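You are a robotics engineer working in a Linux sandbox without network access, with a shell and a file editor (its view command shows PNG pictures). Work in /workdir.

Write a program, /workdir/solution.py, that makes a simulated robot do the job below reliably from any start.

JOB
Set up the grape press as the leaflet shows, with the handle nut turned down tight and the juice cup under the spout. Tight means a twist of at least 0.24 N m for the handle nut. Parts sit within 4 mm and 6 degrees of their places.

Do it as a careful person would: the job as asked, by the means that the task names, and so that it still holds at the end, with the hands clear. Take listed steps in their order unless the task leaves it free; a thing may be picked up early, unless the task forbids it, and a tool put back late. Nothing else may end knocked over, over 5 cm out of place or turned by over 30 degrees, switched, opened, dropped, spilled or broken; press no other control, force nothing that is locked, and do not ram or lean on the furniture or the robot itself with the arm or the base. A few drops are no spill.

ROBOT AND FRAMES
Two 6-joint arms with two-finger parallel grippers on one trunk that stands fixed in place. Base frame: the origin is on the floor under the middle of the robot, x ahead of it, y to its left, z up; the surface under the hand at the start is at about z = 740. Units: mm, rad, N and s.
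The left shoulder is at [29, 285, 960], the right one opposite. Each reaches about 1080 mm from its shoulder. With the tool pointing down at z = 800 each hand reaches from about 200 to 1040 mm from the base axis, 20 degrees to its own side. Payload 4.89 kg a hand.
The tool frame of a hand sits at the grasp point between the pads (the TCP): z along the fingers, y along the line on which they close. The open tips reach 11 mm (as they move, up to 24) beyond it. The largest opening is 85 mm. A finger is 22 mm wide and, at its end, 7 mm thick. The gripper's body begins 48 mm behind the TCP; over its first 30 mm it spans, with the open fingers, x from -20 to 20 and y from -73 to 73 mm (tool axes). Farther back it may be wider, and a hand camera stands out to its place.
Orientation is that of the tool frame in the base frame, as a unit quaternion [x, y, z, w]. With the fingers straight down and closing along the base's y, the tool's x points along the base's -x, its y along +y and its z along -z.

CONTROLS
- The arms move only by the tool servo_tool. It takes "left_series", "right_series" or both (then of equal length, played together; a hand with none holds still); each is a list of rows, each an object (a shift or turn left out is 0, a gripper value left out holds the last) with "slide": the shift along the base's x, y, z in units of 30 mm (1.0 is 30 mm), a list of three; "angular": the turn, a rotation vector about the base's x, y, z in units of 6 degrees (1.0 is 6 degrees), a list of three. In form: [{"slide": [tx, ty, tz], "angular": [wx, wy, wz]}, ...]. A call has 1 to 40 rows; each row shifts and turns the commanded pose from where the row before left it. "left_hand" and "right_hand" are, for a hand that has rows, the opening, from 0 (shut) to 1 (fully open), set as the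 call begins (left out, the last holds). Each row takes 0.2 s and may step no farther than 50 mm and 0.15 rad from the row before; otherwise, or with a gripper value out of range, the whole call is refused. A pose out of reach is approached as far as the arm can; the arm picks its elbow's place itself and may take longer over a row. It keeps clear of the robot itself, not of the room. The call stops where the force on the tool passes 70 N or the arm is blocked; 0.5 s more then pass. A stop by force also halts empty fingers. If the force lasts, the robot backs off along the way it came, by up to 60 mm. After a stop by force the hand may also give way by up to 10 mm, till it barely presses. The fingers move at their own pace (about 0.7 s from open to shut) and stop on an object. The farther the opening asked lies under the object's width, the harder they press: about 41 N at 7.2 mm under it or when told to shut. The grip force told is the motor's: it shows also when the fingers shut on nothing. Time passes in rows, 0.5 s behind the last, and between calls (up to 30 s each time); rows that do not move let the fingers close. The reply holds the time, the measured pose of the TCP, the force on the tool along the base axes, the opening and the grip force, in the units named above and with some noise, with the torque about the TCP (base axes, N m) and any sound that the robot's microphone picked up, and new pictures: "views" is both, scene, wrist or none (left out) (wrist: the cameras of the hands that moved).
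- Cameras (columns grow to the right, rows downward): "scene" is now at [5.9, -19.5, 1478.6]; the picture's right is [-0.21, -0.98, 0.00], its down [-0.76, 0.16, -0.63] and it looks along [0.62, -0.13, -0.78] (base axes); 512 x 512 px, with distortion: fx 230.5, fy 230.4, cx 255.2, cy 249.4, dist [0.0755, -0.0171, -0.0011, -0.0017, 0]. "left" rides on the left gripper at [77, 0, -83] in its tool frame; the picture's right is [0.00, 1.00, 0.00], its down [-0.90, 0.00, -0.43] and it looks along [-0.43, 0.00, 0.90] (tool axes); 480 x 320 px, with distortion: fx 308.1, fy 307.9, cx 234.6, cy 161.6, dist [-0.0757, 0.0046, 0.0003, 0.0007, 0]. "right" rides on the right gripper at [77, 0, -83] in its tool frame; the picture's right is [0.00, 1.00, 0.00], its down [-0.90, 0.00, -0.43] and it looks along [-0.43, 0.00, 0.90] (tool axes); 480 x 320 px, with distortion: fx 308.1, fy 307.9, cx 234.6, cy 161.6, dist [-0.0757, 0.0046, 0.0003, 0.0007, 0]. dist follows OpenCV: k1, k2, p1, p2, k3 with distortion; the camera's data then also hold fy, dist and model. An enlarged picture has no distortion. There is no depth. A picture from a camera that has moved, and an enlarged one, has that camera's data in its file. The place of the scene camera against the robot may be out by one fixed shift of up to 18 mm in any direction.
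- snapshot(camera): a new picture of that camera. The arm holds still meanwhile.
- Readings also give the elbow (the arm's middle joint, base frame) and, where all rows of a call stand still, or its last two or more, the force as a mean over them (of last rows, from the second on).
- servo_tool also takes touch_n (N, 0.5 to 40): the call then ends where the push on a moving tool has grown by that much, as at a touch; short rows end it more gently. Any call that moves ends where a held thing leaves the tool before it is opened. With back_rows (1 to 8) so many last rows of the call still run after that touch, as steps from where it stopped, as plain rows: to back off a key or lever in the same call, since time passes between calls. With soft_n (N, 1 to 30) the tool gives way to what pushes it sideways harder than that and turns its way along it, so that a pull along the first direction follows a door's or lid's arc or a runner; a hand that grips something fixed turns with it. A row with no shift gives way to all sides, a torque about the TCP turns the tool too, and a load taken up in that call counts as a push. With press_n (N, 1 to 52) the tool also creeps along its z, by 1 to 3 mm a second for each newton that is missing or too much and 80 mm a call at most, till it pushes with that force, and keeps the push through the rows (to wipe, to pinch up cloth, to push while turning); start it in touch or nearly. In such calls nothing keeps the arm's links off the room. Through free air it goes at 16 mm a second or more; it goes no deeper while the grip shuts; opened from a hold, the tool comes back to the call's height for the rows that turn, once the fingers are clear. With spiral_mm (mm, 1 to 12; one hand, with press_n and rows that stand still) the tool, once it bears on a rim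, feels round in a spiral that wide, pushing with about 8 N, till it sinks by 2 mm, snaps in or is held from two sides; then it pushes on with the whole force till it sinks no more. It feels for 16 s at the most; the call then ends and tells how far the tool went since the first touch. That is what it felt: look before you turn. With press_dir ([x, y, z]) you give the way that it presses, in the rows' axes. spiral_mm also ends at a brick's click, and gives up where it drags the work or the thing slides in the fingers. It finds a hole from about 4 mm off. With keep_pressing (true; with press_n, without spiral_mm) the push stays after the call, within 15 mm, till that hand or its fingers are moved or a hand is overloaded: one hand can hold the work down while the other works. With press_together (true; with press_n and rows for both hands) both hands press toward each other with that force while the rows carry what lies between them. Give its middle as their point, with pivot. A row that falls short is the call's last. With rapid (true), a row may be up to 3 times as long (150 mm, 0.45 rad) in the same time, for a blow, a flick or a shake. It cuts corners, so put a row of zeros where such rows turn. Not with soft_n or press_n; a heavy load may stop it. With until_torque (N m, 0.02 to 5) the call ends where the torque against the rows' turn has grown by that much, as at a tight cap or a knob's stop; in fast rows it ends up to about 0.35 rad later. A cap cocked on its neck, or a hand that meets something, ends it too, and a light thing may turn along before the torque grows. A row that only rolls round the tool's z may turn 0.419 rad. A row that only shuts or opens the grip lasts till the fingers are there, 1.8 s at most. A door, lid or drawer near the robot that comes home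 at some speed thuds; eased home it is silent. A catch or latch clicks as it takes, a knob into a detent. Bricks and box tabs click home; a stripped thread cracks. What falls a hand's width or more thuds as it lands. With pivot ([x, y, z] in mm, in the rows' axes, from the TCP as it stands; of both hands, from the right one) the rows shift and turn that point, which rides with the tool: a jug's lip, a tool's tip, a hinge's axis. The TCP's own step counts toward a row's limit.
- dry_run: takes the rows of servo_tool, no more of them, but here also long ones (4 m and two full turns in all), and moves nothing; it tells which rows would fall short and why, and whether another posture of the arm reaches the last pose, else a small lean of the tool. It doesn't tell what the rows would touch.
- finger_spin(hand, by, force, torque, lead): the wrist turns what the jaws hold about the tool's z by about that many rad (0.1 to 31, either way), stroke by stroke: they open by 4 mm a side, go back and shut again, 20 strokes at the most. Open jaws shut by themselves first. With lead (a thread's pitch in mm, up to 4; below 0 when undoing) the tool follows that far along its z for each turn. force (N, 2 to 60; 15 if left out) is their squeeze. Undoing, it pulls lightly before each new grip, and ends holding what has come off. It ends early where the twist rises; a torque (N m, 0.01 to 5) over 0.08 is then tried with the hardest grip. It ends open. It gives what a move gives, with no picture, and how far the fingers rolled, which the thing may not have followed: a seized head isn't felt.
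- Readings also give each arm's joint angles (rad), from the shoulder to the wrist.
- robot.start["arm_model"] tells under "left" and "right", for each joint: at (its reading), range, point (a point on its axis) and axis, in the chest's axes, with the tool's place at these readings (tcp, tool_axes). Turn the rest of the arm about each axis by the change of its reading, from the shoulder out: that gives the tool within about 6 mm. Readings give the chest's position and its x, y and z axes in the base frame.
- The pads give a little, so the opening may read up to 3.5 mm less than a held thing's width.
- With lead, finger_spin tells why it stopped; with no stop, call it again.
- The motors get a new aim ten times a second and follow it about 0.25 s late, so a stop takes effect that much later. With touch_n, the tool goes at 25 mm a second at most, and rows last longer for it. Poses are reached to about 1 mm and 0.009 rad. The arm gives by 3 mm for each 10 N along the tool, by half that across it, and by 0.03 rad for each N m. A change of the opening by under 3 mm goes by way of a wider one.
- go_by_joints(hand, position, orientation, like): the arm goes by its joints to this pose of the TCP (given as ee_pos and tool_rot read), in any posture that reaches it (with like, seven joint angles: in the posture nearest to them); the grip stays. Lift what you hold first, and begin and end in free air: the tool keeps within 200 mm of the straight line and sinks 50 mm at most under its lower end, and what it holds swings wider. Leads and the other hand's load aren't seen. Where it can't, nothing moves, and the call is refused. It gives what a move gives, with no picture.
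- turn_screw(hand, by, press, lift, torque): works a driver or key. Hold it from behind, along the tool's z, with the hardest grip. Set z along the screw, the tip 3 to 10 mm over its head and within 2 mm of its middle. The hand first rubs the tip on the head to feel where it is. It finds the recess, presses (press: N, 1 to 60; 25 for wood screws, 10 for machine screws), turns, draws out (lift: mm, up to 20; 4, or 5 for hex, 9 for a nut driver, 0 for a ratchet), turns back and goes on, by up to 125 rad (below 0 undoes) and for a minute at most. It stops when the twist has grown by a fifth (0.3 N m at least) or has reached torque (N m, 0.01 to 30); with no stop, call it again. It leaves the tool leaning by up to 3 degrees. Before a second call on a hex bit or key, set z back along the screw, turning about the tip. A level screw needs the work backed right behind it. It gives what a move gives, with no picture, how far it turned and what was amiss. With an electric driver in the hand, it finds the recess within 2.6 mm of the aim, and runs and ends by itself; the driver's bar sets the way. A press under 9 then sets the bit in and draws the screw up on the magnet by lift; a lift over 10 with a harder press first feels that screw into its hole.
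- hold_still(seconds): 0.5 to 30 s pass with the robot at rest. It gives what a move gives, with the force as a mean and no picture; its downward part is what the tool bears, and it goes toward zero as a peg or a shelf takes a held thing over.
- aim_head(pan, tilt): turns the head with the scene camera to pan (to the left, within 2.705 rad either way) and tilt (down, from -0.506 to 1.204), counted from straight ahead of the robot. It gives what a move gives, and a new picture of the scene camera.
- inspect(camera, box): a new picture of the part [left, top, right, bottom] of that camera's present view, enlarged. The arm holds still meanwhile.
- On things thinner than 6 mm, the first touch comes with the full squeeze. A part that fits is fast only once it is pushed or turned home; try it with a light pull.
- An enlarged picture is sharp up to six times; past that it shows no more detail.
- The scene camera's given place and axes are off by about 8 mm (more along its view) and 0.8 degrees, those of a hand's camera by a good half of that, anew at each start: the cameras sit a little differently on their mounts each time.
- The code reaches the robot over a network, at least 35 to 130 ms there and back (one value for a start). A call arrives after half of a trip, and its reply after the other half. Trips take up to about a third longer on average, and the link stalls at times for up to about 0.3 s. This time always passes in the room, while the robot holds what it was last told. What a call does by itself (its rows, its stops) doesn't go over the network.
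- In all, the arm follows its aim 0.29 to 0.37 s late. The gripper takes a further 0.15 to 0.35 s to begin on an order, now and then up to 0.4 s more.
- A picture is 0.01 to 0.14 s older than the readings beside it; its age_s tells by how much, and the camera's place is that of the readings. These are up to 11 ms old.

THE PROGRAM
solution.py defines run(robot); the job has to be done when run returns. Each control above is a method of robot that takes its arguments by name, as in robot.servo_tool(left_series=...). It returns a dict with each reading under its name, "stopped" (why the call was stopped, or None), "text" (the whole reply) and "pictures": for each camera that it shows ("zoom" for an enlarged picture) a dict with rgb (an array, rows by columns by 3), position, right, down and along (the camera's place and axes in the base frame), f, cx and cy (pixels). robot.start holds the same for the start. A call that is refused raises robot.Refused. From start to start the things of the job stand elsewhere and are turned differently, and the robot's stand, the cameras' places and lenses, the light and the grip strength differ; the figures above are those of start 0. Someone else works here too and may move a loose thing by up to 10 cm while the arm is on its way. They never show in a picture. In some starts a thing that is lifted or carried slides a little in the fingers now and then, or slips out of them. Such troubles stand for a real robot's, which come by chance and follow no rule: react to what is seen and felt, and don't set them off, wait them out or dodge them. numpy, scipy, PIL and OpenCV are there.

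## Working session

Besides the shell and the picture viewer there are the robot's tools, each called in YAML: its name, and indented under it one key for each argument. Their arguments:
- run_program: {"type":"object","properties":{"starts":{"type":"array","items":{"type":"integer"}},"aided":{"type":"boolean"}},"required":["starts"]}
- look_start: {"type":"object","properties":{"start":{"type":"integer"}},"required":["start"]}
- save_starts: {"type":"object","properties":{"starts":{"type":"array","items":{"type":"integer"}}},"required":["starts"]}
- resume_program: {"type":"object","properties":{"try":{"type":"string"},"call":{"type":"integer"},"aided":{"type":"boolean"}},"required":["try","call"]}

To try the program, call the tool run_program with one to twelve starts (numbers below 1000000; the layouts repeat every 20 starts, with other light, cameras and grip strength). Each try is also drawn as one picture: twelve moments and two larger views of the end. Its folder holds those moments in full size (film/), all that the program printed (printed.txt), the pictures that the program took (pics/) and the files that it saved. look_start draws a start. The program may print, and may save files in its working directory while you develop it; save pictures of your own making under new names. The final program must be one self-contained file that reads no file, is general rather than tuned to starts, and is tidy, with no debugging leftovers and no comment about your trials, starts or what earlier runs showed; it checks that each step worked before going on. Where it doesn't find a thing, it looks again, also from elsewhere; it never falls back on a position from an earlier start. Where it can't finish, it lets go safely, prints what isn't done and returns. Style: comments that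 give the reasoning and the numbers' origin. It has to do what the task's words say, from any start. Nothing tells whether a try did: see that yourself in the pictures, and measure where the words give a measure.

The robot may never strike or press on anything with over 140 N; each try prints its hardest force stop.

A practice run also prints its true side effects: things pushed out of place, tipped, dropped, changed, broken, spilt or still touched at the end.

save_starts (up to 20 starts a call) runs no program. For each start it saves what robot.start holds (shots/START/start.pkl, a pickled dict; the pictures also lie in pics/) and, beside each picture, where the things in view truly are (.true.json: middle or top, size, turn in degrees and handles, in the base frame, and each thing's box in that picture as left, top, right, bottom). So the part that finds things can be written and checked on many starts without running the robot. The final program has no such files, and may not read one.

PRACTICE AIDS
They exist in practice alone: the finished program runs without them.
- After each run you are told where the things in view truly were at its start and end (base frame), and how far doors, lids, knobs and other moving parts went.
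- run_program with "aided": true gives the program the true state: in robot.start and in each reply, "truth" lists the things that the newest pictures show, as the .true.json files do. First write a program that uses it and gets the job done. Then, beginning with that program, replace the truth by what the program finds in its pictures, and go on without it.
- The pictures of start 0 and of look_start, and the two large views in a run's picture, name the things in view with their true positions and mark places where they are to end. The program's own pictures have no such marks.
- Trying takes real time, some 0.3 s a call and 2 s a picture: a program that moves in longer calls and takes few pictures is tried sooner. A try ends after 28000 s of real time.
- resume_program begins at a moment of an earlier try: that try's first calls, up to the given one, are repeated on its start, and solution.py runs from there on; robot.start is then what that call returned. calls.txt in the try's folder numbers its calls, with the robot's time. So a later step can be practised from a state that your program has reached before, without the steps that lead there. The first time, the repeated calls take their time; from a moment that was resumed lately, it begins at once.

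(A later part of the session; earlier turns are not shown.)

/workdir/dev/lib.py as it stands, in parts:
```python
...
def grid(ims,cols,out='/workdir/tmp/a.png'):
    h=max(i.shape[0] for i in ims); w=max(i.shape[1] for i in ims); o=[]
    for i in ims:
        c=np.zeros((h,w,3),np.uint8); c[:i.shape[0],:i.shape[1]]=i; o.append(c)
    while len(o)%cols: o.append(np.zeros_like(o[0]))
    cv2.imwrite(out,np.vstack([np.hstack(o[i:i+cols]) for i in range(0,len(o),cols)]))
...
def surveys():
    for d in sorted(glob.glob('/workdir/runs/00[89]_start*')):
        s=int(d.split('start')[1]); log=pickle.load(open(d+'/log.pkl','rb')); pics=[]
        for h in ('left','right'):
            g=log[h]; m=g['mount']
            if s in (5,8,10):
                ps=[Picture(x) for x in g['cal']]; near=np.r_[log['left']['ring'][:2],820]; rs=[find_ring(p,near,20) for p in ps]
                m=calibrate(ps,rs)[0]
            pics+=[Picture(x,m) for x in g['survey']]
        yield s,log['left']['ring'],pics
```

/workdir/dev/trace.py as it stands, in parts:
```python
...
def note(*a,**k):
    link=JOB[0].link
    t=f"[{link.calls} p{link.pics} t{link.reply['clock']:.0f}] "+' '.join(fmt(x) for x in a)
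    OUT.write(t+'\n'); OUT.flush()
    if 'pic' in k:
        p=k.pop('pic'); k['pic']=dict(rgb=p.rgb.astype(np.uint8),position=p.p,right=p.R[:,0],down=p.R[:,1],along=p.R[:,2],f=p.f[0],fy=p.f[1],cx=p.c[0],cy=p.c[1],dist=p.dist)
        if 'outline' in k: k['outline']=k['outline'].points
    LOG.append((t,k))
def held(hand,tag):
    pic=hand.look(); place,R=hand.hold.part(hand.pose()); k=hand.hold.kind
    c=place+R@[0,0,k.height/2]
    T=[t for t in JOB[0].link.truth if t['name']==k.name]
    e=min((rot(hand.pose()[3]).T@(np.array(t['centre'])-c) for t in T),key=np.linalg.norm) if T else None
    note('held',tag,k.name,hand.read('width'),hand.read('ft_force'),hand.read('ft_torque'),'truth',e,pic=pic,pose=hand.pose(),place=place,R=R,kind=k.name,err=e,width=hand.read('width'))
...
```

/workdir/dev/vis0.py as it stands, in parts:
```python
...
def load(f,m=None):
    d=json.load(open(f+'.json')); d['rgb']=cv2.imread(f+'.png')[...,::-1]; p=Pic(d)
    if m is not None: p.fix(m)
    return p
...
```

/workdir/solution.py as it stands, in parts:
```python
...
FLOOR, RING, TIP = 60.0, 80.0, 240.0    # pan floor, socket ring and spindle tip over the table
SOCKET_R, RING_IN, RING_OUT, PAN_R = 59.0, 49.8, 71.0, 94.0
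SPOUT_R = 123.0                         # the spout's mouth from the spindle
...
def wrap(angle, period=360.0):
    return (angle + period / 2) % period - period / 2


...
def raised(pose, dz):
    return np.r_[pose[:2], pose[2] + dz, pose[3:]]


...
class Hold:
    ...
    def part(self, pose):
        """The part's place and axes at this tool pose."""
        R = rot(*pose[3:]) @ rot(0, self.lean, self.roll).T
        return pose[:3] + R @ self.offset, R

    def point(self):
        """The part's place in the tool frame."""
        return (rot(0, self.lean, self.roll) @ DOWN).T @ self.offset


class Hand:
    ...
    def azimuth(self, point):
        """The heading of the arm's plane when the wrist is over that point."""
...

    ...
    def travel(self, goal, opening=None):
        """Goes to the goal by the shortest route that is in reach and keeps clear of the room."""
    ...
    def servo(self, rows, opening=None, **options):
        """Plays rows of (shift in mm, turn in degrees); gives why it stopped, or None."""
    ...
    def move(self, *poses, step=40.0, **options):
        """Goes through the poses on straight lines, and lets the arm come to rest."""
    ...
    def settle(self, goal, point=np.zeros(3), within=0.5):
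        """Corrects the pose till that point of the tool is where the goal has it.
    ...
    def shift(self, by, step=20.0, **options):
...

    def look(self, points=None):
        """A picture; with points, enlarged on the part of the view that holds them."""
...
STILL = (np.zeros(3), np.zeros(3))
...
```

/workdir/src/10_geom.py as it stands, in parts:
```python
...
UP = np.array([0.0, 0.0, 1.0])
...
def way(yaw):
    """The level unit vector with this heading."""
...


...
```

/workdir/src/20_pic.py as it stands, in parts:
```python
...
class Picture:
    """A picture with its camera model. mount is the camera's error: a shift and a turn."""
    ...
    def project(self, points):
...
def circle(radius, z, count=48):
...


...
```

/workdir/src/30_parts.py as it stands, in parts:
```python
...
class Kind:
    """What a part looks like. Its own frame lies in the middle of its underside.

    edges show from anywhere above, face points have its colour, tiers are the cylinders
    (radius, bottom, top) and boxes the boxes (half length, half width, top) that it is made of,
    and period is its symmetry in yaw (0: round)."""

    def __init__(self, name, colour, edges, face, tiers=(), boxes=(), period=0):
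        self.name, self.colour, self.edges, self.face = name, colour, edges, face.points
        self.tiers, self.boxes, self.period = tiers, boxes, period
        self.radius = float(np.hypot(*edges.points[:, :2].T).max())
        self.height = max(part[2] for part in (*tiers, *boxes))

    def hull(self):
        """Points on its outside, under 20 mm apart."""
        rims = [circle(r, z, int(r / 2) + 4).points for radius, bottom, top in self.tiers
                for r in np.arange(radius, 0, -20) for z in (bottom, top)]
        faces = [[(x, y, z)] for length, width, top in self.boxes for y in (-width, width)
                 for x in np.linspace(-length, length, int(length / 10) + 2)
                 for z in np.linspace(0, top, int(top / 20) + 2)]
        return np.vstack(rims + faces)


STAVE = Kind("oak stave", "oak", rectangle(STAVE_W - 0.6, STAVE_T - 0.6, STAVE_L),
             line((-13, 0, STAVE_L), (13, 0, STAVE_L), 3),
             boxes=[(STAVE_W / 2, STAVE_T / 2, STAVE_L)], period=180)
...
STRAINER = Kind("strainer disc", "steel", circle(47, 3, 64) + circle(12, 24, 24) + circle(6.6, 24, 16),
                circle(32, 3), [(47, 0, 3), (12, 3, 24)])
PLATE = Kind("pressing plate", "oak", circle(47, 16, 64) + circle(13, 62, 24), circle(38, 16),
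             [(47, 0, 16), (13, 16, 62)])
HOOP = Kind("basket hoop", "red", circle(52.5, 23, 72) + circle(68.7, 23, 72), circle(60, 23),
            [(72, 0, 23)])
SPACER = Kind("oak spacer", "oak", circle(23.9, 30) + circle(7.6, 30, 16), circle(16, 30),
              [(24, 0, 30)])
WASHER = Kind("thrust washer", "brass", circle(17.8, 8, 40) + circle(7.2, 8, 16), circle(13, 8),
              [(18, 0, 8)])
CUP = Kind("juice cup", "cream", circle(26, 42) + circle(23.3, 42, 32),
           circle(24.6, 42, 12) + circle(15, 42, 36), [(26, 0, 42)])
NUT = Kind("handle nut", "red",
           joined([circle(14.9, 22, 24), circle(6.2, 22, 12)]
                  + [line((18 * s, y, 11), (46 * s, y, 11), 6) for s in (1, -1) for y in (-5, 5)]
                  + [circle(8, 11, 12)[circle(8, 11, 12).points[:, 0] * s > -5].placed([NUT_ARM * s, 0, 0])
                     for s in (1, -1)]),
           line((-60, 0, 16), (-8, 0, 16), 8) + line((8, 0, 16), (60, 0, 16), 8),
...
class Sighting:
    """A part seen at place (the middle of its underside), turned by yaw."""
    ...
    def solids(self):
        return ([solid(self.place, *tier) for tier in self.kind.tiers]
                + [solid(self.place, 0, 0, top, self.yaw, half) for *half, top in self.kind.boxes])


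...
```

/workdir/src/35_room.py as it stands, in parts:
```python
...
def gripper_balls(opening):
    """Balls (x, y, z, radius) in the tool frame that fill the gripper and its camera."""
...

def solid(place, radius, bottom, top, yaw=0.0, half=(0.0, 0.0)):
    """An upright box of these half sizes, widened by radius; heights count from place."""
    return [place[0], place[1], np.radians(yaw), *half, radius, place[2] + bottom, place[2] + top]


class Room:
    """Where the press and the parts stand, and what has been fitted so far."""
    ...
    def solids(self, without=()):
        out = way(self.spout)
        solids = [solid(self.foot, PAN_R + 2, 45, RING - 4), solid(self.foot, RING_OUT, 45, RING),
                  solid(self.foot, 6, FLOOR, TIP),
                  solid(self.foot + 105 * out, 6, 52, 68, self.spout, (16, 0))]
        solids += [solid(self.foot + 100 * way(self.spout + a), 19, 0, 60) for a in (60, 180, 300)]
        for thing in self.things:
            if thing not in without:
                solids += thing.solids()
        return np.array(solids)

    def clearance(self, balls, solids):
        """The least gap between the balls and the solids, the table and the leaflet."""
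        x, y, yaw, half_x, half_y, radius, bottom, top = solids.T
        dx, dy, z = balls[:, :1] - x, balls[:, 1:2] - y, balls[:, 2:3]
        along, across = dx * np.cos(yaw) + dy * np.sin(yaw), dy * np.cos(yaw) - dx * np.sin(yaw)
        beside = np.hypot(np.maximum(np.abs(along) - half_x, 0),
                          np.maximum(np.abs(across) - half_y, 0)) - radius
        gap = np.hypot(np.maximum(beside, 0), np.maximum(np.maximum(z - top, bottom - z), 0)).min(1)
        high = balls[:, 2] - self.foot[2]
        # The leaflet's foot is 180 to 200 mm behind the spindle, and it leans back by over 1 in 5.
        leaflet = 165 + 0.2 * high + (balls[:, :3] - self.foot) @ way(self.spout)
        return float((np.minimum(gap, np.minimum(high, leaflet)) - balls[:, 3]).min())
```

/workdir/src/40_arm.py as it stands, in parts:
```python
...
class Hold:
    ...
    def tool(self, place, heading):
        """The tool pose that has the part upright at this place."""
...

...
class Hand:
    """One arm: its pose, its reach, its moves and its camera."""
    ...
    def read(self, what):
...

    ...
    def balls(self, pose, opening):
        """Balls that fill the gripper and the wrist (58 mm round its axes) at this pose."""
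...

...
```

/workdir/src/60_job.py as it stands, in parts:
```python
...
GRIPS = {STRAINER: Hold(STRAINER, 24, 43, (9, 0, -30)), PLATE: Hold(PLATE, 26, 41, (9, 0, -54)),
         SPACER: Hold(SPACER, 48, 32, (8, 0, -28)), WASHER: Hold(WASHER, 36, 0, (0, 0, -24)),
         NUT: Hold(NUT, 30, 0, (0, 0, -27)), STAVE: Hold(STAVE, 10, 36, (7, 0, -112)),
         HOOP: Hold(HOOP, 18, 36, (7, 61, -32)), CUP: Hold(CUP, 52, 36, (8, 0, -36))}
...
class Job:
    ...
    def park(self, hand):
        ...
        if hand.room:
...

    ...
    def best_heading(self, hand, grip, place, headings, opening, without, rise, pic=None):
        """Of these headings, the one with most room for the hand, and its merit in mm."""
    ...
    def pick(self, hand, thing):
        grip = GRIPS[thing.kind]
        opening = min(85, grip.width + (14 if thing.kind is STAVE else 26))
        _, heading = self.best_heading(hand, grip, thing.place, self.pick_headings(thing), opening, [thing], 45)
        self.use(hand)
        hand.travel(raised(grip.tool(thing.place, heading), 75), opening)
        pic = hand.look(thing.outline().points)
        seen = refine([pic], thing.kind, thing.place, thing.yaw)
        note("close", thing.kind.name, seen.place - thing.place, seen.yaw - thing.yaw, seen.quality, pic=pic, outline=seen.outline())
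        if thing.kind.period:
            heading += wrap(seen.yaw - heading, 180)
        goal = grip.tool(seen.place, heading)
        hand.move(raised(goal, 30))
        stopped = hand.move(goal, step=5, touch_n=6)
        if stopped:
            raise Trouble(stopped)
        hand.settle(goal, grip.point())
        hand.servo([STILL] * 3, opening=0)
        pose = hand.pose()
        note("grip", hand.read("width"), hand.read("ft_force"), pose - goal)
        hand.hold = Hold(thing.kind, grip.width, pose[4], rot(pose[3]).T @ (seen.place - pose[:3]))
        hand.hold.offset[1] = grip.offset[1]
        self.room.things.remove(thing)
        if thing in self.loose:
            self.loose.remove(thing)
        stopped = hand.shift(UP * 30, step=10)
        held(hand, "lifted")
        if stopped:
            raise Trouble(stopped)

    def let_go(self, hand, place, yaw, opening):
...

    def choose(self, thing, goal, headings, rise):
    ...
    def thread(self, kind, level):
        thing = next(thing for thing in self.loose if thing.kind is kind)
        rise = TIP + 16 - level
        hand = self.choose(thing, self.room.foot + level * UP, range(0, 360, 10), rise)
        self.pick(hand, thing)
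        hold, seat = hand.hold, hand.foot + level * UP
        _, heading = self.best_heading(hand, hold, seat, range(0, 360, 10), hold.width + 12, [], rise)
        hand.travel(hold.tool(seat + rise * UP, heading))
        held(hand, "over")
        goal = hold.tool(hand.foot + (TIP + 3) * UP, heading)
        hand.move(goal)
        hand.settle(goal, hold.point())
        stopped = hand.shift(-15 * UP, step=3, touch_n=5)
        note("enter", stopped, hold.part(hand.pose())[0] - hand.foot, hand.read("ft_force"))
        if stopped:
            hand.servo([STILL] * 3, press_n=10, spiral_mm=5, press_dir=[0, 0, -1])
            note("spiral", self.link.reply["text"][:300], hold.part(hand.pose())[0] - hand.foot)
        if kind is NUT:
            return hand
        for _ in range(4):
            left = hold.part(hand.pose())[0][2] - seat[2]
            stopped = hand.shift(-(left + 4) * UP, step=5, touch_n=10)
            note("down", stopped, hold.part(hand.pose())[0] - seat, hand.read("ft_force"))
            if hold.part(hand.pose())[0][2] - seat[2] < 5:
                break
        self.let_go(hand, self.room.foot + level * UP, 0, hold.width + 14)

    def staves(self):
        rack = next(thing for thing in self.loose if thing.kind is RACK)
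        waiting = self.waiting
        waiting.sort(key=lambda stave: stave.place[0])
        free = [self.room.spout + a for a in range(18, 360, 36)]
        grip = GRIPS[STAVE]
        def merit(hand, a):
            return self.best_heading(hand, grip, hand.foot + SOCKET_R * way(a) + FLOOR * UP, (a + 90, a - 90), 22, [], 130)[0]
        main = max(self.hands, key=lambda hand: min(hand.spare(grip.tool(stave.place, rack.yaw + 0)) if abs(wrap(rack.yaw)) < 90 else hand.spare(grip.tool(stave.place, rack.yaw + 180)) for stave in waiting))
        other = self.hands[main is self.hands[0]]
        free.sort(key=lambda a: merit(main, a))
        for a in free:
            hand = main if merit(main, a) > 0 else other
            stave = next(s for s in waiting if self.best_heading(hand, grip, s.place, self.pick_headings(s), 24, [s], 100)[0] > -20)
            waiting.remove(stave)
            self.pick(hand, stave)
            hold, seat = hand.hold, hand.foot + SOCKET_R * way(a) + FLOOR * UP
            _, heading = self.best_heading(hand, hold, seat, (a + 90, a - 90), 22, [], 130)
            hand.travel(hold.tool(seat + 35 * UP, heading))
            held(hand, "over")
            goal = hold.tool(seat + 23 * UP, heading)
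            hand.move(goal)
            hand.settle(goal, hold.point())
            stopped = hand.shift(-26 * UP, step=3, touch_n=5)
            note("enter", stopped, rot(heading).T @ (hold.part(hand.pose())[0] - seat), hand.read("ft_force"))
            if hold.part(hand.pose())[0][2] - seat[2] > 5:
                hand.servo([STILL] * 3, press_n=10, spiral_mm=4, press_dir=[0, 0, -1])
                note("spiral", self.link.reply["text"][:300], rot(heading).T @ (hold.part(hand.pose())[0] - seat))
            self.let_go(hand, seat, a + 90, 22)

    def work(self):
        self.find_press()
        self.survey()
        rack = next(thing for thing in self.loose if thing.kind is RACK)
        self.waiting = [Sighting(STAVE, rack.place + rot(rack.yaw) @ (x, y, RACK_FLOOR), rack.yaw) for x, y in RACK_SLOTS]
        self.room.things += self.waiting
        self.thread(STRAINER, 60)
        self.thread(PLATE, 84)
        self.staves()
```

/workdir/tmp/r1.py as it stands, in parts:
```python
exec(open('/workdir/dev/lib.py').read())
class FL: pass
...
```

```bash
cd /workdir && cat runs/010_start0/trace.txt; tail -5 runs/010_start0/calls.txt | cut -c1-200
```

```text
[37 p17 t92] close strainer disc [0.2 1.  0. ] 0.00 0.45
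[44 p17 t102] grip 23.50 [-1.1  0.3  0.5] [ 0.1 -0.1 -0.3  0.1 -0.1 -0.3]
[46 p18 t104] held lifted strainer disc 23.50 [ 0.2 -0.4 -1. ] [ 0.  0. -0.] truth [-0.3  0.6  0.3]
[46 p18 t104] AttributeError: 'float' object has no attribute 'sqrt'

The above exception was the direct cause of the following exception:

Traceback (most recent call last):
  File "solution.py", line 1009, in run
    try: job.work(); print('done',job.link.calls,job.link.reply['clock'],round(time.process_time()))
         ~~~~~~~~^^
  File "solution.py", line 971, in work
    self.thread(STRAINER, 60)
    ~~~~~~~~~~~^^^^^^^^^^^^^^
  File "solution.py", line 915, in thread
    hand.travel(hold.tool(seat + rise * UP, heading))
    ~~~~~~~~~~~^^^^^^^^^^^^^^^^^^^^^^^^^^^^^^^^^^^^^^
  File "solution.py", line 611, in travel
    close = [min(gap(end) - 1, 5.0) for end in (start, goal)]
                 ~~~^^^^^
  File "solution.py", line 599, in gap
    if not self.reaches(pose):
           ~~~~~~~~~~~~^^^^^^
  File "solution.py", line 590, in reaches
    return self.spare(pose) > 6 and abs(pose[3] - self.azimuth(pose)) < 160
           ~~~~~~~~~~^^^^^^
  File "solution.py", line 580, in spare
    return self.links(pose)[0]
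           ~~~~~~~~~~^^^^^^
  File "solution.py", line 574, in links
    back = unit(self.shoulder() - end)
  File "solution.py", line 58, in unit
    return v / np.linalg.norm(v, axis=-1, keepdims=True)
               ~~~~~~~~~~~~~~^^^^^^^^^^^^^^^^^^^^^^^^^^^
TypeError: loop of ufunc does not support argument 0 of type float which has no callable sqrt method

42 99.0 s servo_tool
43 100.1 s servo_tool
44 102.0 s servo_tool
45 103.5 s servo_tool
46 103.5 s snapshot
```

```bash
cd /workdir && cat > tmp/r2.py <<'E'
exec(open('/workdir/dev/lib.py').read())
h=Hand.__new__(Hand); h.name='right'; h.side=-1
room=Room(np.array([730,-90,820.]))
def rep(name,g,place,hd,op,sol):
    pose=g.tool(place,hd); b=h.balls(pose,op)
    c=[room.clearance(b[i:i+1],sol) for i in range(len(b))]; o=np.argsort(c)[:60:12]
    G=gripper_balls(op)
    print(name,hd,[(round(c[i],1),tuple(G[i].round().astype(int).tolist()) if i<len(G) else 'arm') for i in o])
F=room.foot
for k,g in GRIPS.items(): rep('pick '+k.name,g,F+[-300,0,6*(k is STAVE)],0,g.width,room.solids())
for k,l in ((STRAINER,60),(PLATE,84)):
    for hd in (0,30): rep(k.name,GRIPS[k],F+l*UP,hd,GRIPS[k].width+12,room.solids())
room.things=[Sighting(STAVE,F+59*way(a)+60*UP,a+90) for a in range(18,360,36)]
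rep('hoop',GRIPS[HOOP],F+150*UP,0,30,room.solids([t for t in room.things]))
room.things.append(Sighting(HOOP,F+150*UP,0))
for k,l in ((SPACER,146),(SPACER,176),(WASHER,206),(NUT,214)):
    rep(k.name,GRIPS[k],F+l*UP,0,GRIPS[k].width+12,room.solids())
rep('cup',GRIPS[CUP],F+[-123,0,0],0,64,room.solids())
E
python tmp/r2.py
```

```text
pick strainer disc 0 [(5.6, (10, 13, 23, 1)), (22.4, (10, -18, 0, 1)), (31.2, (10, -18, -12, 1)), (37.6, (5, -32, -24, 6)), (44.5, (-5, -32, -24, 6))]
pick pressing plate 0 [(29.4, (10, 14, 23, 1)), (46.8, (10, -19, 0, 1)), (55.9, (10, -19, -12, 1)), (62.4, (5, -33, -24, 6)), (69.0, (-10, -19, -12, 1))]
pick oak spacer 0 [(4.9, (10, 25, 20, 1)), (24.4, (10, -30, -3, 1)), (34.6, (10, -30, -15, 1)), (42.3, (8, -50, -29, 6)), (46.7, (84, 0, -97, 19))]
pick thrust washer 0 [(1.4, (10, 19, 22, 1)), (12.4, (-10, -19, 11, 1)), (36.4, (-10, -24, -13, 1)), (38.4, (-14, 26, -20, 6)), (44.9, (5, 44, -27, 6))]
pick handle nut 0 [(3.8, (10, 16, 22, 1)), (14.8, (-10, -16, 11, 1)), (38.8, (-10, -21, -13, 1)), (40.8, (-14, 23, -20, 6)), (47.3, (5, 41, -27, 6))]
pick oak stave 0 [(92.4, (10, 6, 23, 1)), (111.0, (10, -11, 0, 1)), (120.7, (10, -11, -12, 1)), (128.0, (8, -31, -26, 6)), (132.5, (-10, -6, -12, 1))]
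pick basket hoop 0 [(6.6, (10, 10, 23, 1)), (25.2, (10, -15, 0, 1)), (34.9, (10, -15, -12, 1)), (42.1, (84, 0, -97, 19)), (46.6, (-10, -10, -12, 1))]
pick juice cup 0 [(13.7, (10, 27, 19, 1)), (32.3, (10, -32, -4, 1)), (42.0, (10, -32, -16, 1)), (48.9, (5, -46, -28, 6)), (53.8, (-10, -27, -16, 1))]
strainer disc 0 [(-1.0, (10, 19, 22, 1)), (3.2, (10, -24, -1, 1)), (12.0, (10, -24, -13, 1)), (16.9, (-14, -26, -20, 6)), (20.1, (5, 44, -27, 6))]
strainer disc 30 [(-1.0, (10, 19, 22, 1)), (3.2, (10, -24, -1, 1)), (12.0, (10, -24, -13, 1)), (16.9, (-14, 26, -20, 6)), (20.3, (-53, 5, -86, 3))]
pressing plate 0 [(13.2, (-10, 20, -2, 1)), (16.9, (-53, -5, -86, 3)), (19.8, (10, -25, 10, 1)), (23.6, (10, 25, -2, 1)), (28.7, (10, -25, -14, 1))]
pressing plate 30 [(13.2, (-10, 20, -2, 1)), (16.9, (-53, 5, -86, 3)), (19.8, (10, 25, 10, 1)), (23.6, (10, 25, -2, 1)), (28.7, (10, 25, -14, 1))]
hoop 0 [(13.7, (-8, 41, -27, 6)), (28.2, (-5, 23, -20, 6)), (35.9, (10, 21, -1, 1)), (41.9, (8, 60, -70, 6)), (64.2, (-53, 5, -86, 3))]
oak spacer 0 [(-1.0, (10, 31, 17, 1)), (-0.5, (10, -36, -6, 1)), (9.7, (10, -36, -18, 1)), (16.8, (5, 50, -29, 6)), (20.3, (-10, -31, -18, 1))]
oak spacer 0 [(10.0, (10, 31, 17, 1)), (21.2, (-10, -8, -59, 11)), (27.1, (-14, 38, -25, 6)), (30.0, (-14, -21, -59, 6)), (36.4, (10, -22, -59, 11))]
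thrust washer 0 [(19.9, (10, 25, 20, 1)), (20.6, (-10, -25, -15, 1)), (24.6, (-10, -30, -3, 1)), (25.4, (-14, 32, -22, 6)), (35.2, (5, 44, -27, 6))]
handle nut 0 [(17.2, (10, 22, 21, 1)), (21.8, (-10, 27, 21, 1)), (22.7, (10, -22, -14, 1)), (28.4, (-14, 29, -21, 6)), (40.0, (-14, 24, -40, 6))]
cup 0 [(16.0, (10, 33, 16, 1)), (27.2, (-10, -8, -59, 11)), (30.3, (-14, 40, -26, 6)), (34.6, (10, -33, -7, 1)), (41.1, (10, 22, -59, 11))]
```

```bash
cd /workdir && python - <<'E'
s=open('/workdir/src/35_room.py').read()
s=s.replace('''def solid(place, radius, bottom, top, yaw=0.0, half=(0.0, 0.0)):
    """An upright box of these half sizes, widened by radius; heights count from place."""
    return [place[0], place[1], np.radians(yaw), *half, radius, place[2] + bottom, place[2] + top]''',
'''def solid(place, radius, bottom, top, bore=0.0, yaw=0.0, half=(0.0, 0.0)):
    """An upright box of these half sizes, widened by radius; heights count from place."""
    return [*place[:2], np.radians(yaw), *half, radius, bore, place[2] + bottom, place[2] + top]''')
s=s.replace('''[solid(self.foot, PAN_R + 2, 45, RING - 4), solid(self.foot, RING_OUT, 45, RING),
                  solid(self.foot, 6, FLOOR, TIP),
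                  solid(self.foot + 105 * out, 6, 52, 68, self.spout, (16, 0))]''','''[solid(self.foot, PAN_R + 2, 45, RING, RING_IN), solid(self.foot, RING_IN, 45, FLOOR),
                  solid(self.foot, 6, FLOOR, TIP),
                  solid(self.foot + 105 * out, 6, 52, 68, 0, self.spout, (16, 0))]''')
s=s.replace("radius, bottom, top = solids.T","radius, bore, bottom, top = solids.T")
s=s.replace('''        beside = np.hypot(np.maximum(np.abs(along) - half_x, 0),
                          np.maximum(np.abs(across) - half_y, 0)) - radius
''','''        out = np.hypot(np.maximum(np.abs(along) - half_x, 0), np.maximum(np.abs(across) - half_y, 0))
        beside = np.maximum(out - radius, bore - out)
''')
open('/workdir/src/35_room.py','w').write(s)
s=open('/workdir/src/30_parts.py').read()
s=s.replace("solid(self.place, 0, 0, top, self.yaw, half)","solid(self.place, 0, 0, top, 0, self.yaw, half)")
s=s.replace("[(72, 0, 23)]","[(72, 0, 23, 52.5)]")
s=s.replace("(radius, bottom, top) and boxes","(radius, bottom, top, bore) and boxes")
s=s.replace('''for radius, bottom, top in self.tiers
                for r in np.arange(radius, 0, -20)''','''for radius, bottom, top, *bore in self.tiers
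                for r in np.arange(radius, sum(bore), -19)''')
open('/workdir/src/30_parts.py','w').write(s)
E
python tmp/r2.py | cut -c1-100 | tail -10; cat src/*.py dev/trace.py > solution.py
```

```text
strainer disc 0 [(6.4, (10, 19, 22, 1)), (14.4, (10, -24, 11, 1)), (17.8, (5, -32, -23, 6)), (18.7, 
strainer disc 30 [(6.4, (10, 19, 22, 1)), (14.4, (10, -24, 11, 1)), (17.8, (5, 32, -23, 6)), (19.3, 
pressing plate 0 [(13.2, (-10, 20, -2, 1)), (16.9, (-53, -5, -86, 3)), (19.8, (10, -25, 10, 1)), (23
pressing plate 30 [(13.2, (-10, 20, -2, 1)), (16.9, (-53, 5, -86, 3)), (19.8, (10, 25, 10, 1)), (23.
hoop 0 [(13.7, (-8, 41, -27, 6)), (28.2, (-5, 23, -20, 6)), (35.9, (10, 21, -1, 1)), (41.9, (8, 60, 
oak spacer 0 [(8.7, (14, 38, -25, 6)), (14.8, (10, -36, 17, 1)), (16.8, (5, 50, -29, 6)), (19.6, (10
oak spacer 0 [(18.2, (10, 36, 17, 1)), (24.2, (-10, 31, 6, 1)), (27.1, (-14, 38, -25, 6)), (30.1, (-
thrust washer 0 [(19.9, (10, 25, 20, 1)), (20.6, (-10, -25, -15, 1)), (24.6, (-10, -30, -3, 1)), (25
handle nut 0 [(17.2, (10, 22, 21, 1)), (21.8, (-10, 27, 21, 1)), (22.7, (10, -22, -14, 1)), (28.4, (
cup 0 [(16.0, (10, 33, 16, 1)), (27.2, (-10, -8, -59, 11)), (30.3, (-14, 40, -26, 6)), (34.6, (10, -
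```

run_program:
  starts: [0]
  aided: true

```text
start 0: the program ran to its end; ended at 571 s after 272 calls; force stops 0; side effects: none; picture: runs/011_start0/film.png
truly, at the start (base frame, mm): strainer disc middle [539.0, 150.0, 752.0], turned 64.0 degrees; pressing plate middle [605.0, -351.0, 771.0], turned 125.0 degrees; oak spacer middle [515.0, 2.0, 755.0], turned -73.0 degrees; oak spacer middle [544.0, -83.0, 755.0], turned 8.0 degrees; thrust washer middle [571.0, -145.0, 744.0], turned 97.0 degrees; oak stave middle [670.0, 207.0, 801.0], turned 174.0 degrees; oak stave middle [710.0, 203.0, 801.0], turned 174.0 degrees; oak stave middle [750.0, 198.0, 801.0], turned 174.0 degrees; oak stave middle [790.0, 194.0, 801.0], turned 174.0 degrees; oak stave middle [830.0, 190.0, 801.0], turned 174.0 degrees; oak stave middle [665.0, 155.0, 801.0], turned 174.0 degrees; oak stave middle [705.0, 151.0, 801.0], turned 174.0 degrees; oak stave middle [744.0, 147.0, 801.0], turned 174.0 degrees; oak stave middle [784.0, 143.0, 801.0], turned 174.0 degrees; oak stave middle [824.0, 138.0, 801.0], turned 174.0 degrees; basket hoop middle [758.0, -279.0, 751.0], turned 90.0 degrees
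truly, at the end (base frame, mm): strainer disc middle [730.0, -89.0, 812.0], turned 53.0 degrees; pressing plate middle [729.0, -90.0, 855.0], turned 145.0 degrees; oak spacer middle [515.0, 2.0, 755.0], turned -73.0 degrees; oak spacer middle [544.0, -83.0, 755.0], turned 8.0 degrees; thrust washer middle [571.0, -145.0, 744.0], turned 97.0 degrees; oak stave middle [765.0, -137.0, 855.0], turned -144.0 degrees; oak stave middle [696.0, -42.0, 855.0], turned -144.0 degrees; oak stave middle [674.0, -108.0, 855.0], turned 108.0 degrees; oak stave middle [730.0, -149.0, 855.0], turned -180.0 degrees; oak stave middle [695.0, -137.0, 855.0], turned 144.0 degrees; oak stave middle [786.0, -109.0, 855.0], turned 72.0 degrees; oak stave middle [674.0, -72.0, 855.0], turned 72.0 degrees; oak stave middle [786.0, -71.0, 855.0], turned 108.0 degrees; oak stave middle [765.0, -42.0, 855.0], turned 145.0 degrees; basket hoop middle [758.0, -279.0, 751.0], turned 90.0 degrees; juice cup middle [625.0, -213.0, 761.0], turned 102.0 degrees
done 272 570.7 37
```

```bash
cd /workdir && cut -c1-330 $(ls -d runs/*|tail -1)/trace.txt
```

```text
[37 p17 t90] close strainer disc [0.8 0.5 0. ] 0.00 0.39
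[44 p17 t101] grip 23.40 [1.5 0.9 0.3] [ 0.4  0.1 -0.1  0.5  0.  -0.3]
[46 p18 t102] held lifted strainer disc 23.40 [-0.4 -0.1 -1.4] [-0.  0.  0.] truth [-0.4  0.2 -0.1]
[48 p19 t107] held over strainer disc 23.40 [-0.7  0.2 -2. ] [0. 0. 0.] truth [-0.2  0.6 -0.4]
[55 p19 t116] enter None [  0.1   0.6 228.9] [-1.5 -1.7 -0.6]
[56 p19 t124] down None [ 0.1  0.4 -0.2] [-0.8  0.1  5.1]
[60 p20 t132] close pressing plate [-1.6  0.8  0. ] 0.00 0.36
[68 p20 t144] grip 26.00 [-0.3  0.4  0.1] [ 0.6  0.4 -0.1  0.2 -0.  -0.5]
[70 p21 t145] held lifted pressing plate 26.00 [ 0.   0.2 -2.1] [0. 0. 0.] truth [ 1.9  0.1 -0.7]
[72 p22 t150] held over pressing plate 26.00 [ 0.4 -0.3 -2.1] [-0.  0.  0.] truth [ 2.1  0.9 -0.7]
[79 p22 t159] enter stopped in row 4 (left hand): the force on the tool changed by as much as was asked; the commanded pose now lies on the row's line, as far along as the tool got [  0.8   0.1 239. ] [-1.1  0.6 -1. ]
[80 p22 t167] spiral clock: 167.3
left_ee_pos: [720.6, -84.6, 952.5]
left_tool_rot: [0.241, 0.903, -0.092, 0.344]
left_ft_force: [-1.4, -0.3, -2.1]
left_mean force: [-1.02, 0.49, -1.42]
left_ft_torque: [-0.03, 0.03, -0.01]
left_width: 26.0
left_grasp_force: 40.7
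left_joint angles: [0.482, 0.67, 0.0, 1.517, 2.913, 1.543, [ -1.3   0.7 158.7]
[81 p22 t171] down None [-2.2  0.4  0.6] [3.6 0.  6.3]
[85 p23 t180] close oak stave [0.4 0.1 0. ] -0.11 0.60
[93 p23 t191] grip 10.00 [-0.4  0.3  0.5] [ 0.7 -0.3  0.2  0.4 -0.2 -0.6]
[95 p24 t193] held lifted oak stave 10.00 [-0.1  0.1 -0.7] [-0.  0.  0.] truth [0.9 0.6 0.4]
[97 p25 t198] held over oak stave 10.00 [-0.9  0.3  0.2] [ 0.  0. -0.] truth [ 0.5  0.3 -0.3]
[100 p25 t204] enter stopped in row 10 (left hand): the force on the tool changed by as much as was asked; the commanded pose now lies on the row's line, as far along as the tool got [-0.6 -0.1  0. ] [-0.4 -0.1  1. ]
[104 p26 t212] close oak stave [0.5 0.3 0. ] 0.02 0.50
[109 p26 t220] grip 9.90 [-0.2 -0.3 -0.8] [-0.2  0.7  0.6  0.   0.  -0.1]
[111 p27 t221] held lifted oak stave 9.90 [-0.5 -0.2  0.1] [0. 0. 0.] truth [ 0.4 -0.  -0.1]
[113 p28 t228] held over oak stave 9.90 [-0.4  0.3  0.1] [0. 0. 0.] truth [1.  0.6 0.4]
[116 p28 t233] enter stopped in row 10 (left hand): the force on the tool changed by as much as was asked; the commanded pose now lies on the row's line, as far along as the tool got [-0.3  0.6  0. ] [-0.2 -1.1  0.6]
[120 p29 t241] close oak stave [ 0.2 -0.2  0. ] -0.37 0.65
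[128 p29 t252] grip 10.00 [-0.6 -0.2 -0.1] [-0.8 -0.8  0.3 -0.3  0.3  0.1]
[130 p30 t254] held lifted oak stave 10.00 [ 0.1 -0.3  0.3] [0. 0. 0.] truth [0.7 0.6 0.3]
[132 p31 t260] held over oak stave 10.00 [-0.2 -0.3  0.3] [-0. -0. -0.] truth [ 0.2 -0.2  0.3]
[135 p31 t264] enter stopped in row 4 (left hand): the force on the tool changed by as much as was asked; the commanded pose now lies on the row's line, as far along as the tool got [ 0.9  0.  18.4] [ 0.5  0.4 -0.4]
[136 p31 t282] spiral clock: 282.4
left_ee_pos: [676.2, -65.2, 911.1]
left_tool_rot: [0.766, 0.561, -0.255, 0.184]
left_ft_force: [-0.6, 0.4, 8.5]
left_mean force: [0.01, 0.71, 7.11]
left_ft_torque: [-0.07, 0.17, -0.01]
left_width: 10.0
left_grasp_force: 40.3
left_joint angles: [0.304, 0.728, 0.0, 1.297, 2.016, 0.932, -1 [ 1.4 -0.5 -1.1]
[140 p32 t291] close oak stave [0.3 0.1 0. ] -0.01 0.60
[145 p32 t299] grip 10.10 [0.2 0.  1. ] [ 0.7  0.2  0.4 -0.2 -0.2 -0. ]
[147 p33 t301] held lifted oak stave 10.10 [ 0.3 -0.6  0.5] [0. 0. 0.] truth [ 0.8  0.6 -0. ]
[149 p34 t306] held over oak stave 10.10 [ 0.  -0.3  0.2] [-0. -0. -0.] truth [ 1.8  0.6 -0.2]
[151 p34 t310] enter stopped in row 10 (left hand): the force on the tool changed by as much as was asked; the commanded pose now lies on the row's line, as far along as the tool got [-0.8  0.5 -0.2] [ 0.8  0.  -0.2]
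[155 p35 t317] close oak stave [0.4 0.3 0. ] 0.07 0.50
[162 p35 t327] grip 10.00 [ 0.4 -0.4  0.5] [ 0.3  0.1 -0.4 -0.  -0.1 -0.3]
[164 p36 t328] held lifted oak stave 10.00 [0.  0.4 0. ] [-0. -0. -0.] truth [ 0.2  0.3 -0.5]
[166 p37 t334] held over oak stave 10.00 [-0.6 -0.3  0.1] [-0.  0. -0.] truth [ 0.6  0.1 -2.6]
[173 p37 t342] enter stopped in row 4 (left hand): the force on the tool changed by as much as was asked; the commanded pose now lies on the row's line, as far along as the tool got [-0.9  0.2 20.2] [ 0.6  0.2 -0.6]
[174 p37 t345] spiral clock: 345.1
left_ee_pos: [784.1, -64.6, 914.4]
left_tool_rot: [0.56, 0.77, -0.18, 0.246]
left_ft_force: [0.4, -0.1, 0.8]
left_mean force: [-0.82, 0.8, 4.51]
left_ft_torque: [0.01, -0.04, 0.0]
left_width: 10.0
left_grasp_force: 40.7
left_joint angles: [0.3, 0.822, 0.0, 1.213, 2.423, 1.075, -0.859]
l [-1.7 -0.   2.8]
[178 p38 t352] close oak stave [0.5 0.2 0. ] 0.05 0.60
[185 p38 t362] grip 10.20 [-0.6 -0.5  0. ] [-0.2 -0.1  0.5  0.3 -0.3 -0.4]
[187 p39 t363] held lifted oak stave 10.20 [0.1 0.2 0.1] [ 0. -0. -0.] truth [ 0.5  0.6 -0.1]
[189 p40 t369] held over oak stave 10.20 [ 0.5 -0.9  0.3] [ 0. -0. -0.] truth [ 0.5  0.9 -0. ]
[192 p40 t372] enter stopped in row 4 (left hand): the force on the tool changed by as much as was asked; the commanded pose now lies on the row's line, as far along as the tool got [ 0.4 -0.2 18.2] [-0.2 -0.3 -1. ]
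[193 p40 t392] spiral clock: 392.1
left_ee_pos: [671.5, -102.7, 910.7]
left_tool_rot: [0.564, 0.762, -0.187, 0.257]
left_ft_force: [1.7, -4.1, 7.6]
left_mean force: [-1.09, 0.61, 6.87]
left_ft_torque: [-0.55, -0.21, -0.05]
left_width: 10.2
left_grasp_force: 40.7
left_joint angles: [0.398, 0.675, 0.0, 1.527, 2.658, 1.093, [ 3.7 -0.3 -1.6]
[197 p41 t400] close oak stave [0.3 0.3 0. ] -0.01 0.60
[205 p41 t411] grip 9.80 [-0.2 -0.7  0.3] [ 0.7  0.6  0.1 -0.  -0.2 -0.6]
[207 p42 t413] held lifted oak stave 9.80 [ 0.   0.4 -0.1] [-0.  0. -0.] truth [0.8 1.  0.1]
[209 p43 t418] held over oak stave 9.80 [-0.4 -0.9 -0.4] [-0.  0.  0.] truth [0.7 0.5 0.3]
[214 p43 t424] enter stopped in row 4 (left hand): the force on the tool changed by as much as was asked; the commanded pose now lies on the row's line, as far along as the tool got [ 0.4 -0.2 18.9] [-1.5  0.3 -0.3]
[215 p43 t442] spiral clock: 442.2
left_ee_pos: [726.0, -30.7, 910.6]
left_tool_rot: [0.01, 0.952, -0.005, 0.306]
left_ft_force: [-5.3, 0.7, 9.1]
left_mean force: [-0.49, 1.39, 7.21]
left_ft_torque: [0.05, 0.28, 0.1]
left_width: 9.8
left_grasp_force: 40.8
left_joint angles: [0.51, 0.703, 0.0, 1.496, 2.768, 1.845, 0.407]
 [ 1.8 -0.1 -1.5]
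[219 p44 t449] close oak stave [0.5 0.5 0. ] -0.11 0.50
[223 p44 t456] grip 9.80 [ 0.4 -0.2 -0.5] [ 0.8 -1.  -0.7 -0.2 -0.3  0.4]
[225 p45 t457] held lifted oak stave 9.80 [ 0.4 -0.3 -0.9] [ 0.  0. -0.] truth [ 1.3  0.7 -0.2]
[227 p46 t464] held over oak stave 9.80 [ 0.1 -0.6 -1.1] [ 0.  0. -0.] truth [1.2 0.2 0.2]
[230 p46 t468] enter stopped in row 4 (left hand): the force on the tool changed by as much as was asked; the commanded pose now lies on the row's line, as far along as the tool got [-0.  -0.3 17.9] [-1.3  0.2 -0.3]
[231 p46 t472] spiral clock: 471.5
left_ee_pos: [723.7, -150.5, 911.3]
left_tool_rot: [0.002, 0.952, 0.005, 0.305]
left_ft_force: [-0.3, -0.1, 1.2]
left_mean force: [-1.96, 0.58, 4.8]
left_ft_torque: [0.0, -0.05, 0.01]
left_width: 9.8
left_grasp_force: 41.0
left_joint angles: [0.656, 0.871, 0.0, 1.159, 2.539, 1.941, 0.55 [-0.7 -0.2 -0. ]
[235 p47 t479] close oak stave [ 0.4 -0.1  0. ] 0.09 0.60
[239 p47 t486] grip 10.00 [-0.2  0.3  0.4] [-0.4  0.4  0.4  0.2  0.  -0.3]
[241 p48 t488] held lifted oak stave 10.00 [ 0.3 -0.8 -0.1] [-0.  0. -0.] truth [ 1.1  0.9 -0.1]
[243 p49 t492] held over oak stave 10.00 [ 0.6 -0.3 -0.6] [-0.  0.  0.] truth [ 0.6  0.6 -3.5]
[250 p49 t500] enter stopped in row 3 (left hand): the force on the tool changed by as much as was asked; the commanded pose now lies on the row's line, as far along as the tool got [-0.8 -0.1 21.3] [-0.8 -0.2 -1.2]
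[251 p49 t519] spiral clock: 519.3
left_ee_pos: [757.6, -38.0, 914.5]
left_tool_rot: [0.29, 0.904, -0.094, 0.302]
left_ft_force: [1.1, -1.4, 8.0]
left_mean force: [0.03, 0.26, 7.17]
left_ft_torque: [-0.11, -0.12, -0.01]
left_width: 10.0
left_grasp_force: 41.1
left_joint angles: [0.379, 0.717, 0.0, 1.485, 2.831, 1.433, -0 [ 0.6 -0.1  2.2]
[255 p50 t526] close oak stave [0.5 0.  0. ] 0.06 0.60
[259 p50 t533] grip 10.00 [ 0.2  0.8 -0.1] [-0.2  0.1 -0.3  0.   0.2 -0.1]
[261 p51 t534] held lifted oak stave 10.00 [0.1 0.6 0.9] [0. 0. 0.] truth [0.3 0.7 0.2]
[263 p52 t541] held over oak stave 10.00 [-0.6 -0.1 -0.6] [0. 0. 0.] truth [ 0.7  0.8 -0.5]
[269 p52 t548] enter stopped in row 4 (left hand): the force on the tool changed by as much as was asked; the commanded pose now lies on the row's line, as far along as the tool got [-0.3 -0.2 18.4] [-0.4  0.6 -0.2]
[270 p52 t567] spiral clock: 566.9
left_ee_pos: [688.9, -133.7, 910.2]
left_tool_rot: [0.299, 0.899, -0.099, 0.304]
left_ft_force: [1.8, -0.7, 7.1]
left_mean force: [0.23, 0.56, 7.1]
left_ft_torque: [-0.26, -0.3, -0.01]
left_width: 10.0
left_grasp_force: 40.3
left_joint angles: [0.545, 0.733, 0.0, 1.477, 2.857, 1.515, -0 [ 1.6 -0.2 -1.3]
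```

```bash
cd /workdir && cat > dev/show.py <<'E'
exec(open('/workdir/dev/lib.py').read())
import re
# show.py run pattern [max] [cols] [scale]
d=glob.glob(f'/workdir/runs/{sys.argv[1]}*')[0]; L=pickle.load(open(d+'/log.pkl','rb')); ims=[]
KINDS={k.name:k for k in GRIPS}
sc=float(sys.argv[5]) if len(sys.argv)>5 else 1
for t,k in L:
    if 'pic' in k and re.search(sys.argv[2],t):
        p=Picture(k['pic']); o=k.get('outline')
        if o is None and 'kind' in k: o=KINDS[k['kind']].hull()@k['R'].T+k['place']
        im=cv2.resize(np.ascontiguousarray(p.rgb[...,::-1]).astype(np.uint8),None,fx=sc,fy=sc,interpolation=cv2.INTER_CUBIC)
        if o is not None:
            for u,v in (p.project(o)+0.5)*sc-0.5:
                if -5<u<2000 and -5<v<2000: cv2.circle(im,(int(round(u)),int(round(v))),1 if sc>=1 else 0,(0,255,0),-1)
        if im.shape[0]!=im.shape[1]: im=im[::-1,::-1].copy()
        cv2.putText(im,t[:60],(2,12),0,0.42,(255,0,255)); ims.append(im)
grid(ims[:int(sys.argv[3]) if len(sys.argv)>3 else 9],int(sys.argv[4]) if len(sys.argv)>4 else 3)
print(len(ims))
E
python dev/show.py 011 . 9
```

```text
36
```

View /workdir/tmp/a.png

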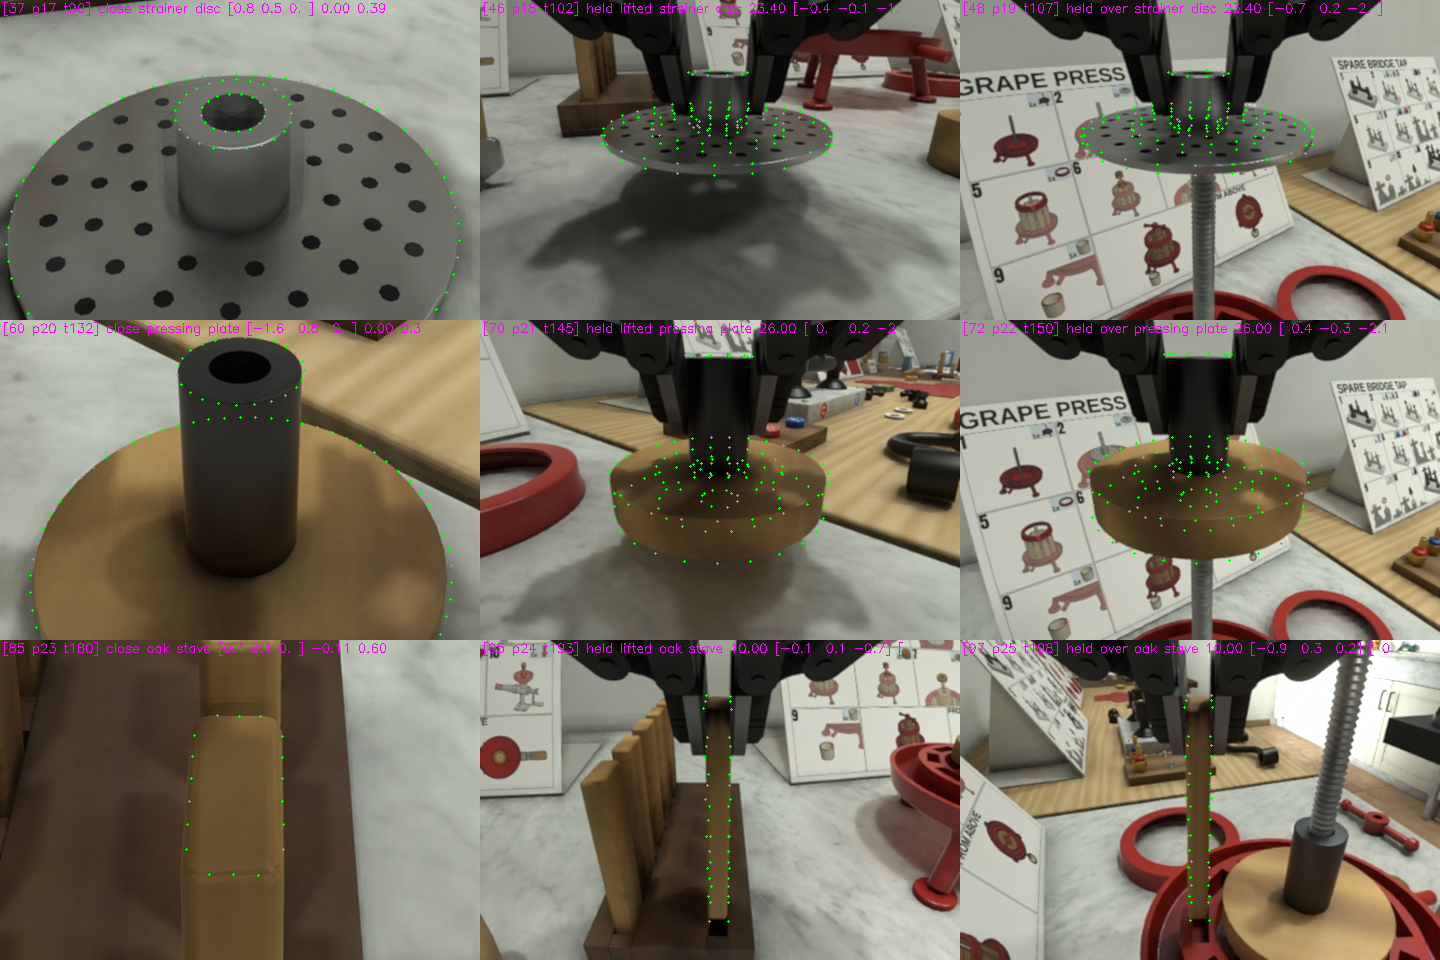

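```bash
cd /workdir && python - <<'E'
s=open('/workdir/src/60_job.py').read()
s=s.replace('''        hand.travel(raised(grip.tool(thing.place, heading), 75), opening)
''','''        hand.travel(grip.tool(thing.place + 70 * UP - (thing.kind.radius + 5) * way(heading) * (grip.lean > 0), heading), opening)
''')
s=s.replace('''        hand.move(raised(goal, 30))
''','''        hand.move(raised(goal, 50), raised(goal, 30))
''')
s=s.replace('''            stopped = hand.shift(-26 * UP, step=3, touch_n=5)''','''            stopped = hand.shift(-27 * UP, step=3, touch_n=12)''')
s=s.replace('self.link.reply["text"][:300]','self.link.reply["text"].splitlines()[-3:]')
s=s.replace('''        self.staves()
''','''        self.staves()
        self.hoop()
        self.thread(SPACER, 146)
        self.thread(SPACER, 176)
        self.thread(WASHER, 206)
        self.nut()
        self.cup()
        self.park(self.busy)

    def hoop(self):
        thing = next(thing for thing in self.loose if thing.kind is HOOP)
        hand = self.choose(thing, self.room.foot + 150 * UP, range(0, 360, 10), 105)
        self.pick(hand, thing)
        hold, seat = hand.hold, hand.foot + 150 * UP
        _, heading = self.best_heading(hand, hold, seat, range(0, 360, 10), hold.width + 12, [], 105)
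        hand.travel(hold.tool(seat + 105 * UP, heading))
        held(hand, "over")
        goal = hold.tool(seat + 26 * UP, heading)
        hand.move(goal, step=15)
        hand.settle(goal, hold.point())
        held(hand, "low")
        stopped = hand.shift(-30 * UP, step=3, touch_n=8)
        note("down", stopped, hold.part(hand.pose())[0] - seat, hand.read("ft_force"), hand.read("ft_torque"))
        held(hand, "down")
        self.let_go(hand, seat, 0, hold.width + 10)
        note("after", pic=hand.look())

    def nut(self):
        hand = self.thread(NUT, 214)
        hold = hand.hold
        for stroke in range(22):
            z0 = hold.part(hand.pose())[0][2] - hand.foot[2]
            h0 = hand.pose()[3]
            stopped = hand.servo([(np.zeros(3), -15 * UP)] * 12 + [STILL], press_n=4, until_torque=0.3)
            pose = hand.pose()
            note("turn", stroke, stopped, z0, hold.part(pose)[0] - hand.foot, h0, pose[3], hand.read("ft_force"), hand.read("ft_torque"), hand.read("width"))
            if stroke < 2:
                note("text", self.link.reply["text"])
                held(hand, "turned")
            if stopped:
                break
            hand.servo([STILL] * 3, opening=44)
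            goal = np.r_[hand.foot[:2], pose[2], pose[3] + 180, 0, 0]
            hand.servo([(20 * UP, np.zeros(3)), STILL] + [(np.zeros(3), 20 * UP)] * 9 + [STILL])
            hand.move(goal)
            hand.settle(goal)
            hand.servo([STILL] * 3, opening=0)
        self.let_go(hand, hand.foot + 214 * UP, pose[3], 44)
        note("after", pic=hand.look())

    def cup(self):
        thing = next(thing for thing in self.loose if thing.kind is CUP)
        seat = self.room.foot + SPOUT_R * way(self.room.spout)
        heading = wrap(self.room.spout + 180)
        hand = self.choose(thing, seat, [heading], 60)
        self.pick(hand, thing)
        hold = hand.hold
        hand.travel(hold.tool(seat + 45 * way(self.room.spout) + 5 * UP, heading))
        held(hand, "over")
        stopped = hand.move(hold.tool(seat + 4 * UP, heading), step=5, touch_n=5)
        note("slide", stopped)
        stopped = hand.shift(-8 * UP, step=2, touch_n=5)
        note("down", stopped, hold.part(hand.pose())[0] - seat)
        hand.servo([STILL] * 3, opening=70)
        hand.hold = None
        self.room.things.append(Sighting(CUP, seat, 0))
        hand.shift(60 * way(self.room.spout) + 30 * UP)
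        note("after", pic=hand.look())
''')
s=s.replace('''        hold, seat = hand.hold, hand.foot + level * UP
        _, heading = self.best_heading(hand, hold, seat, range(0, 360, 10), hold.width + 12, [], rise)
''','''        hold, seat = hand.hold, hand.foot + level * UP
        _, heading = self.best_heading(hand, hold, seat, range(0, 360, 10), hold.width + 12, [], rise)
        if kind is NUT:
            heading = hand.azimuth(seat) + 90
''')
s=s.replace('''        if stopped:
            hand.servo([STILL] * 3, press_n=10, spiral_mm=5''','''        if stopped and kind is not NUT:
            hand.servo([STILL] * 3, press_n=10, spiral_mm=5''')
open('/workdir/src/60_job.py','w').write(s)
E
cat src/*.py dev/trace.py > solution.py
```

```text
(no output)
```

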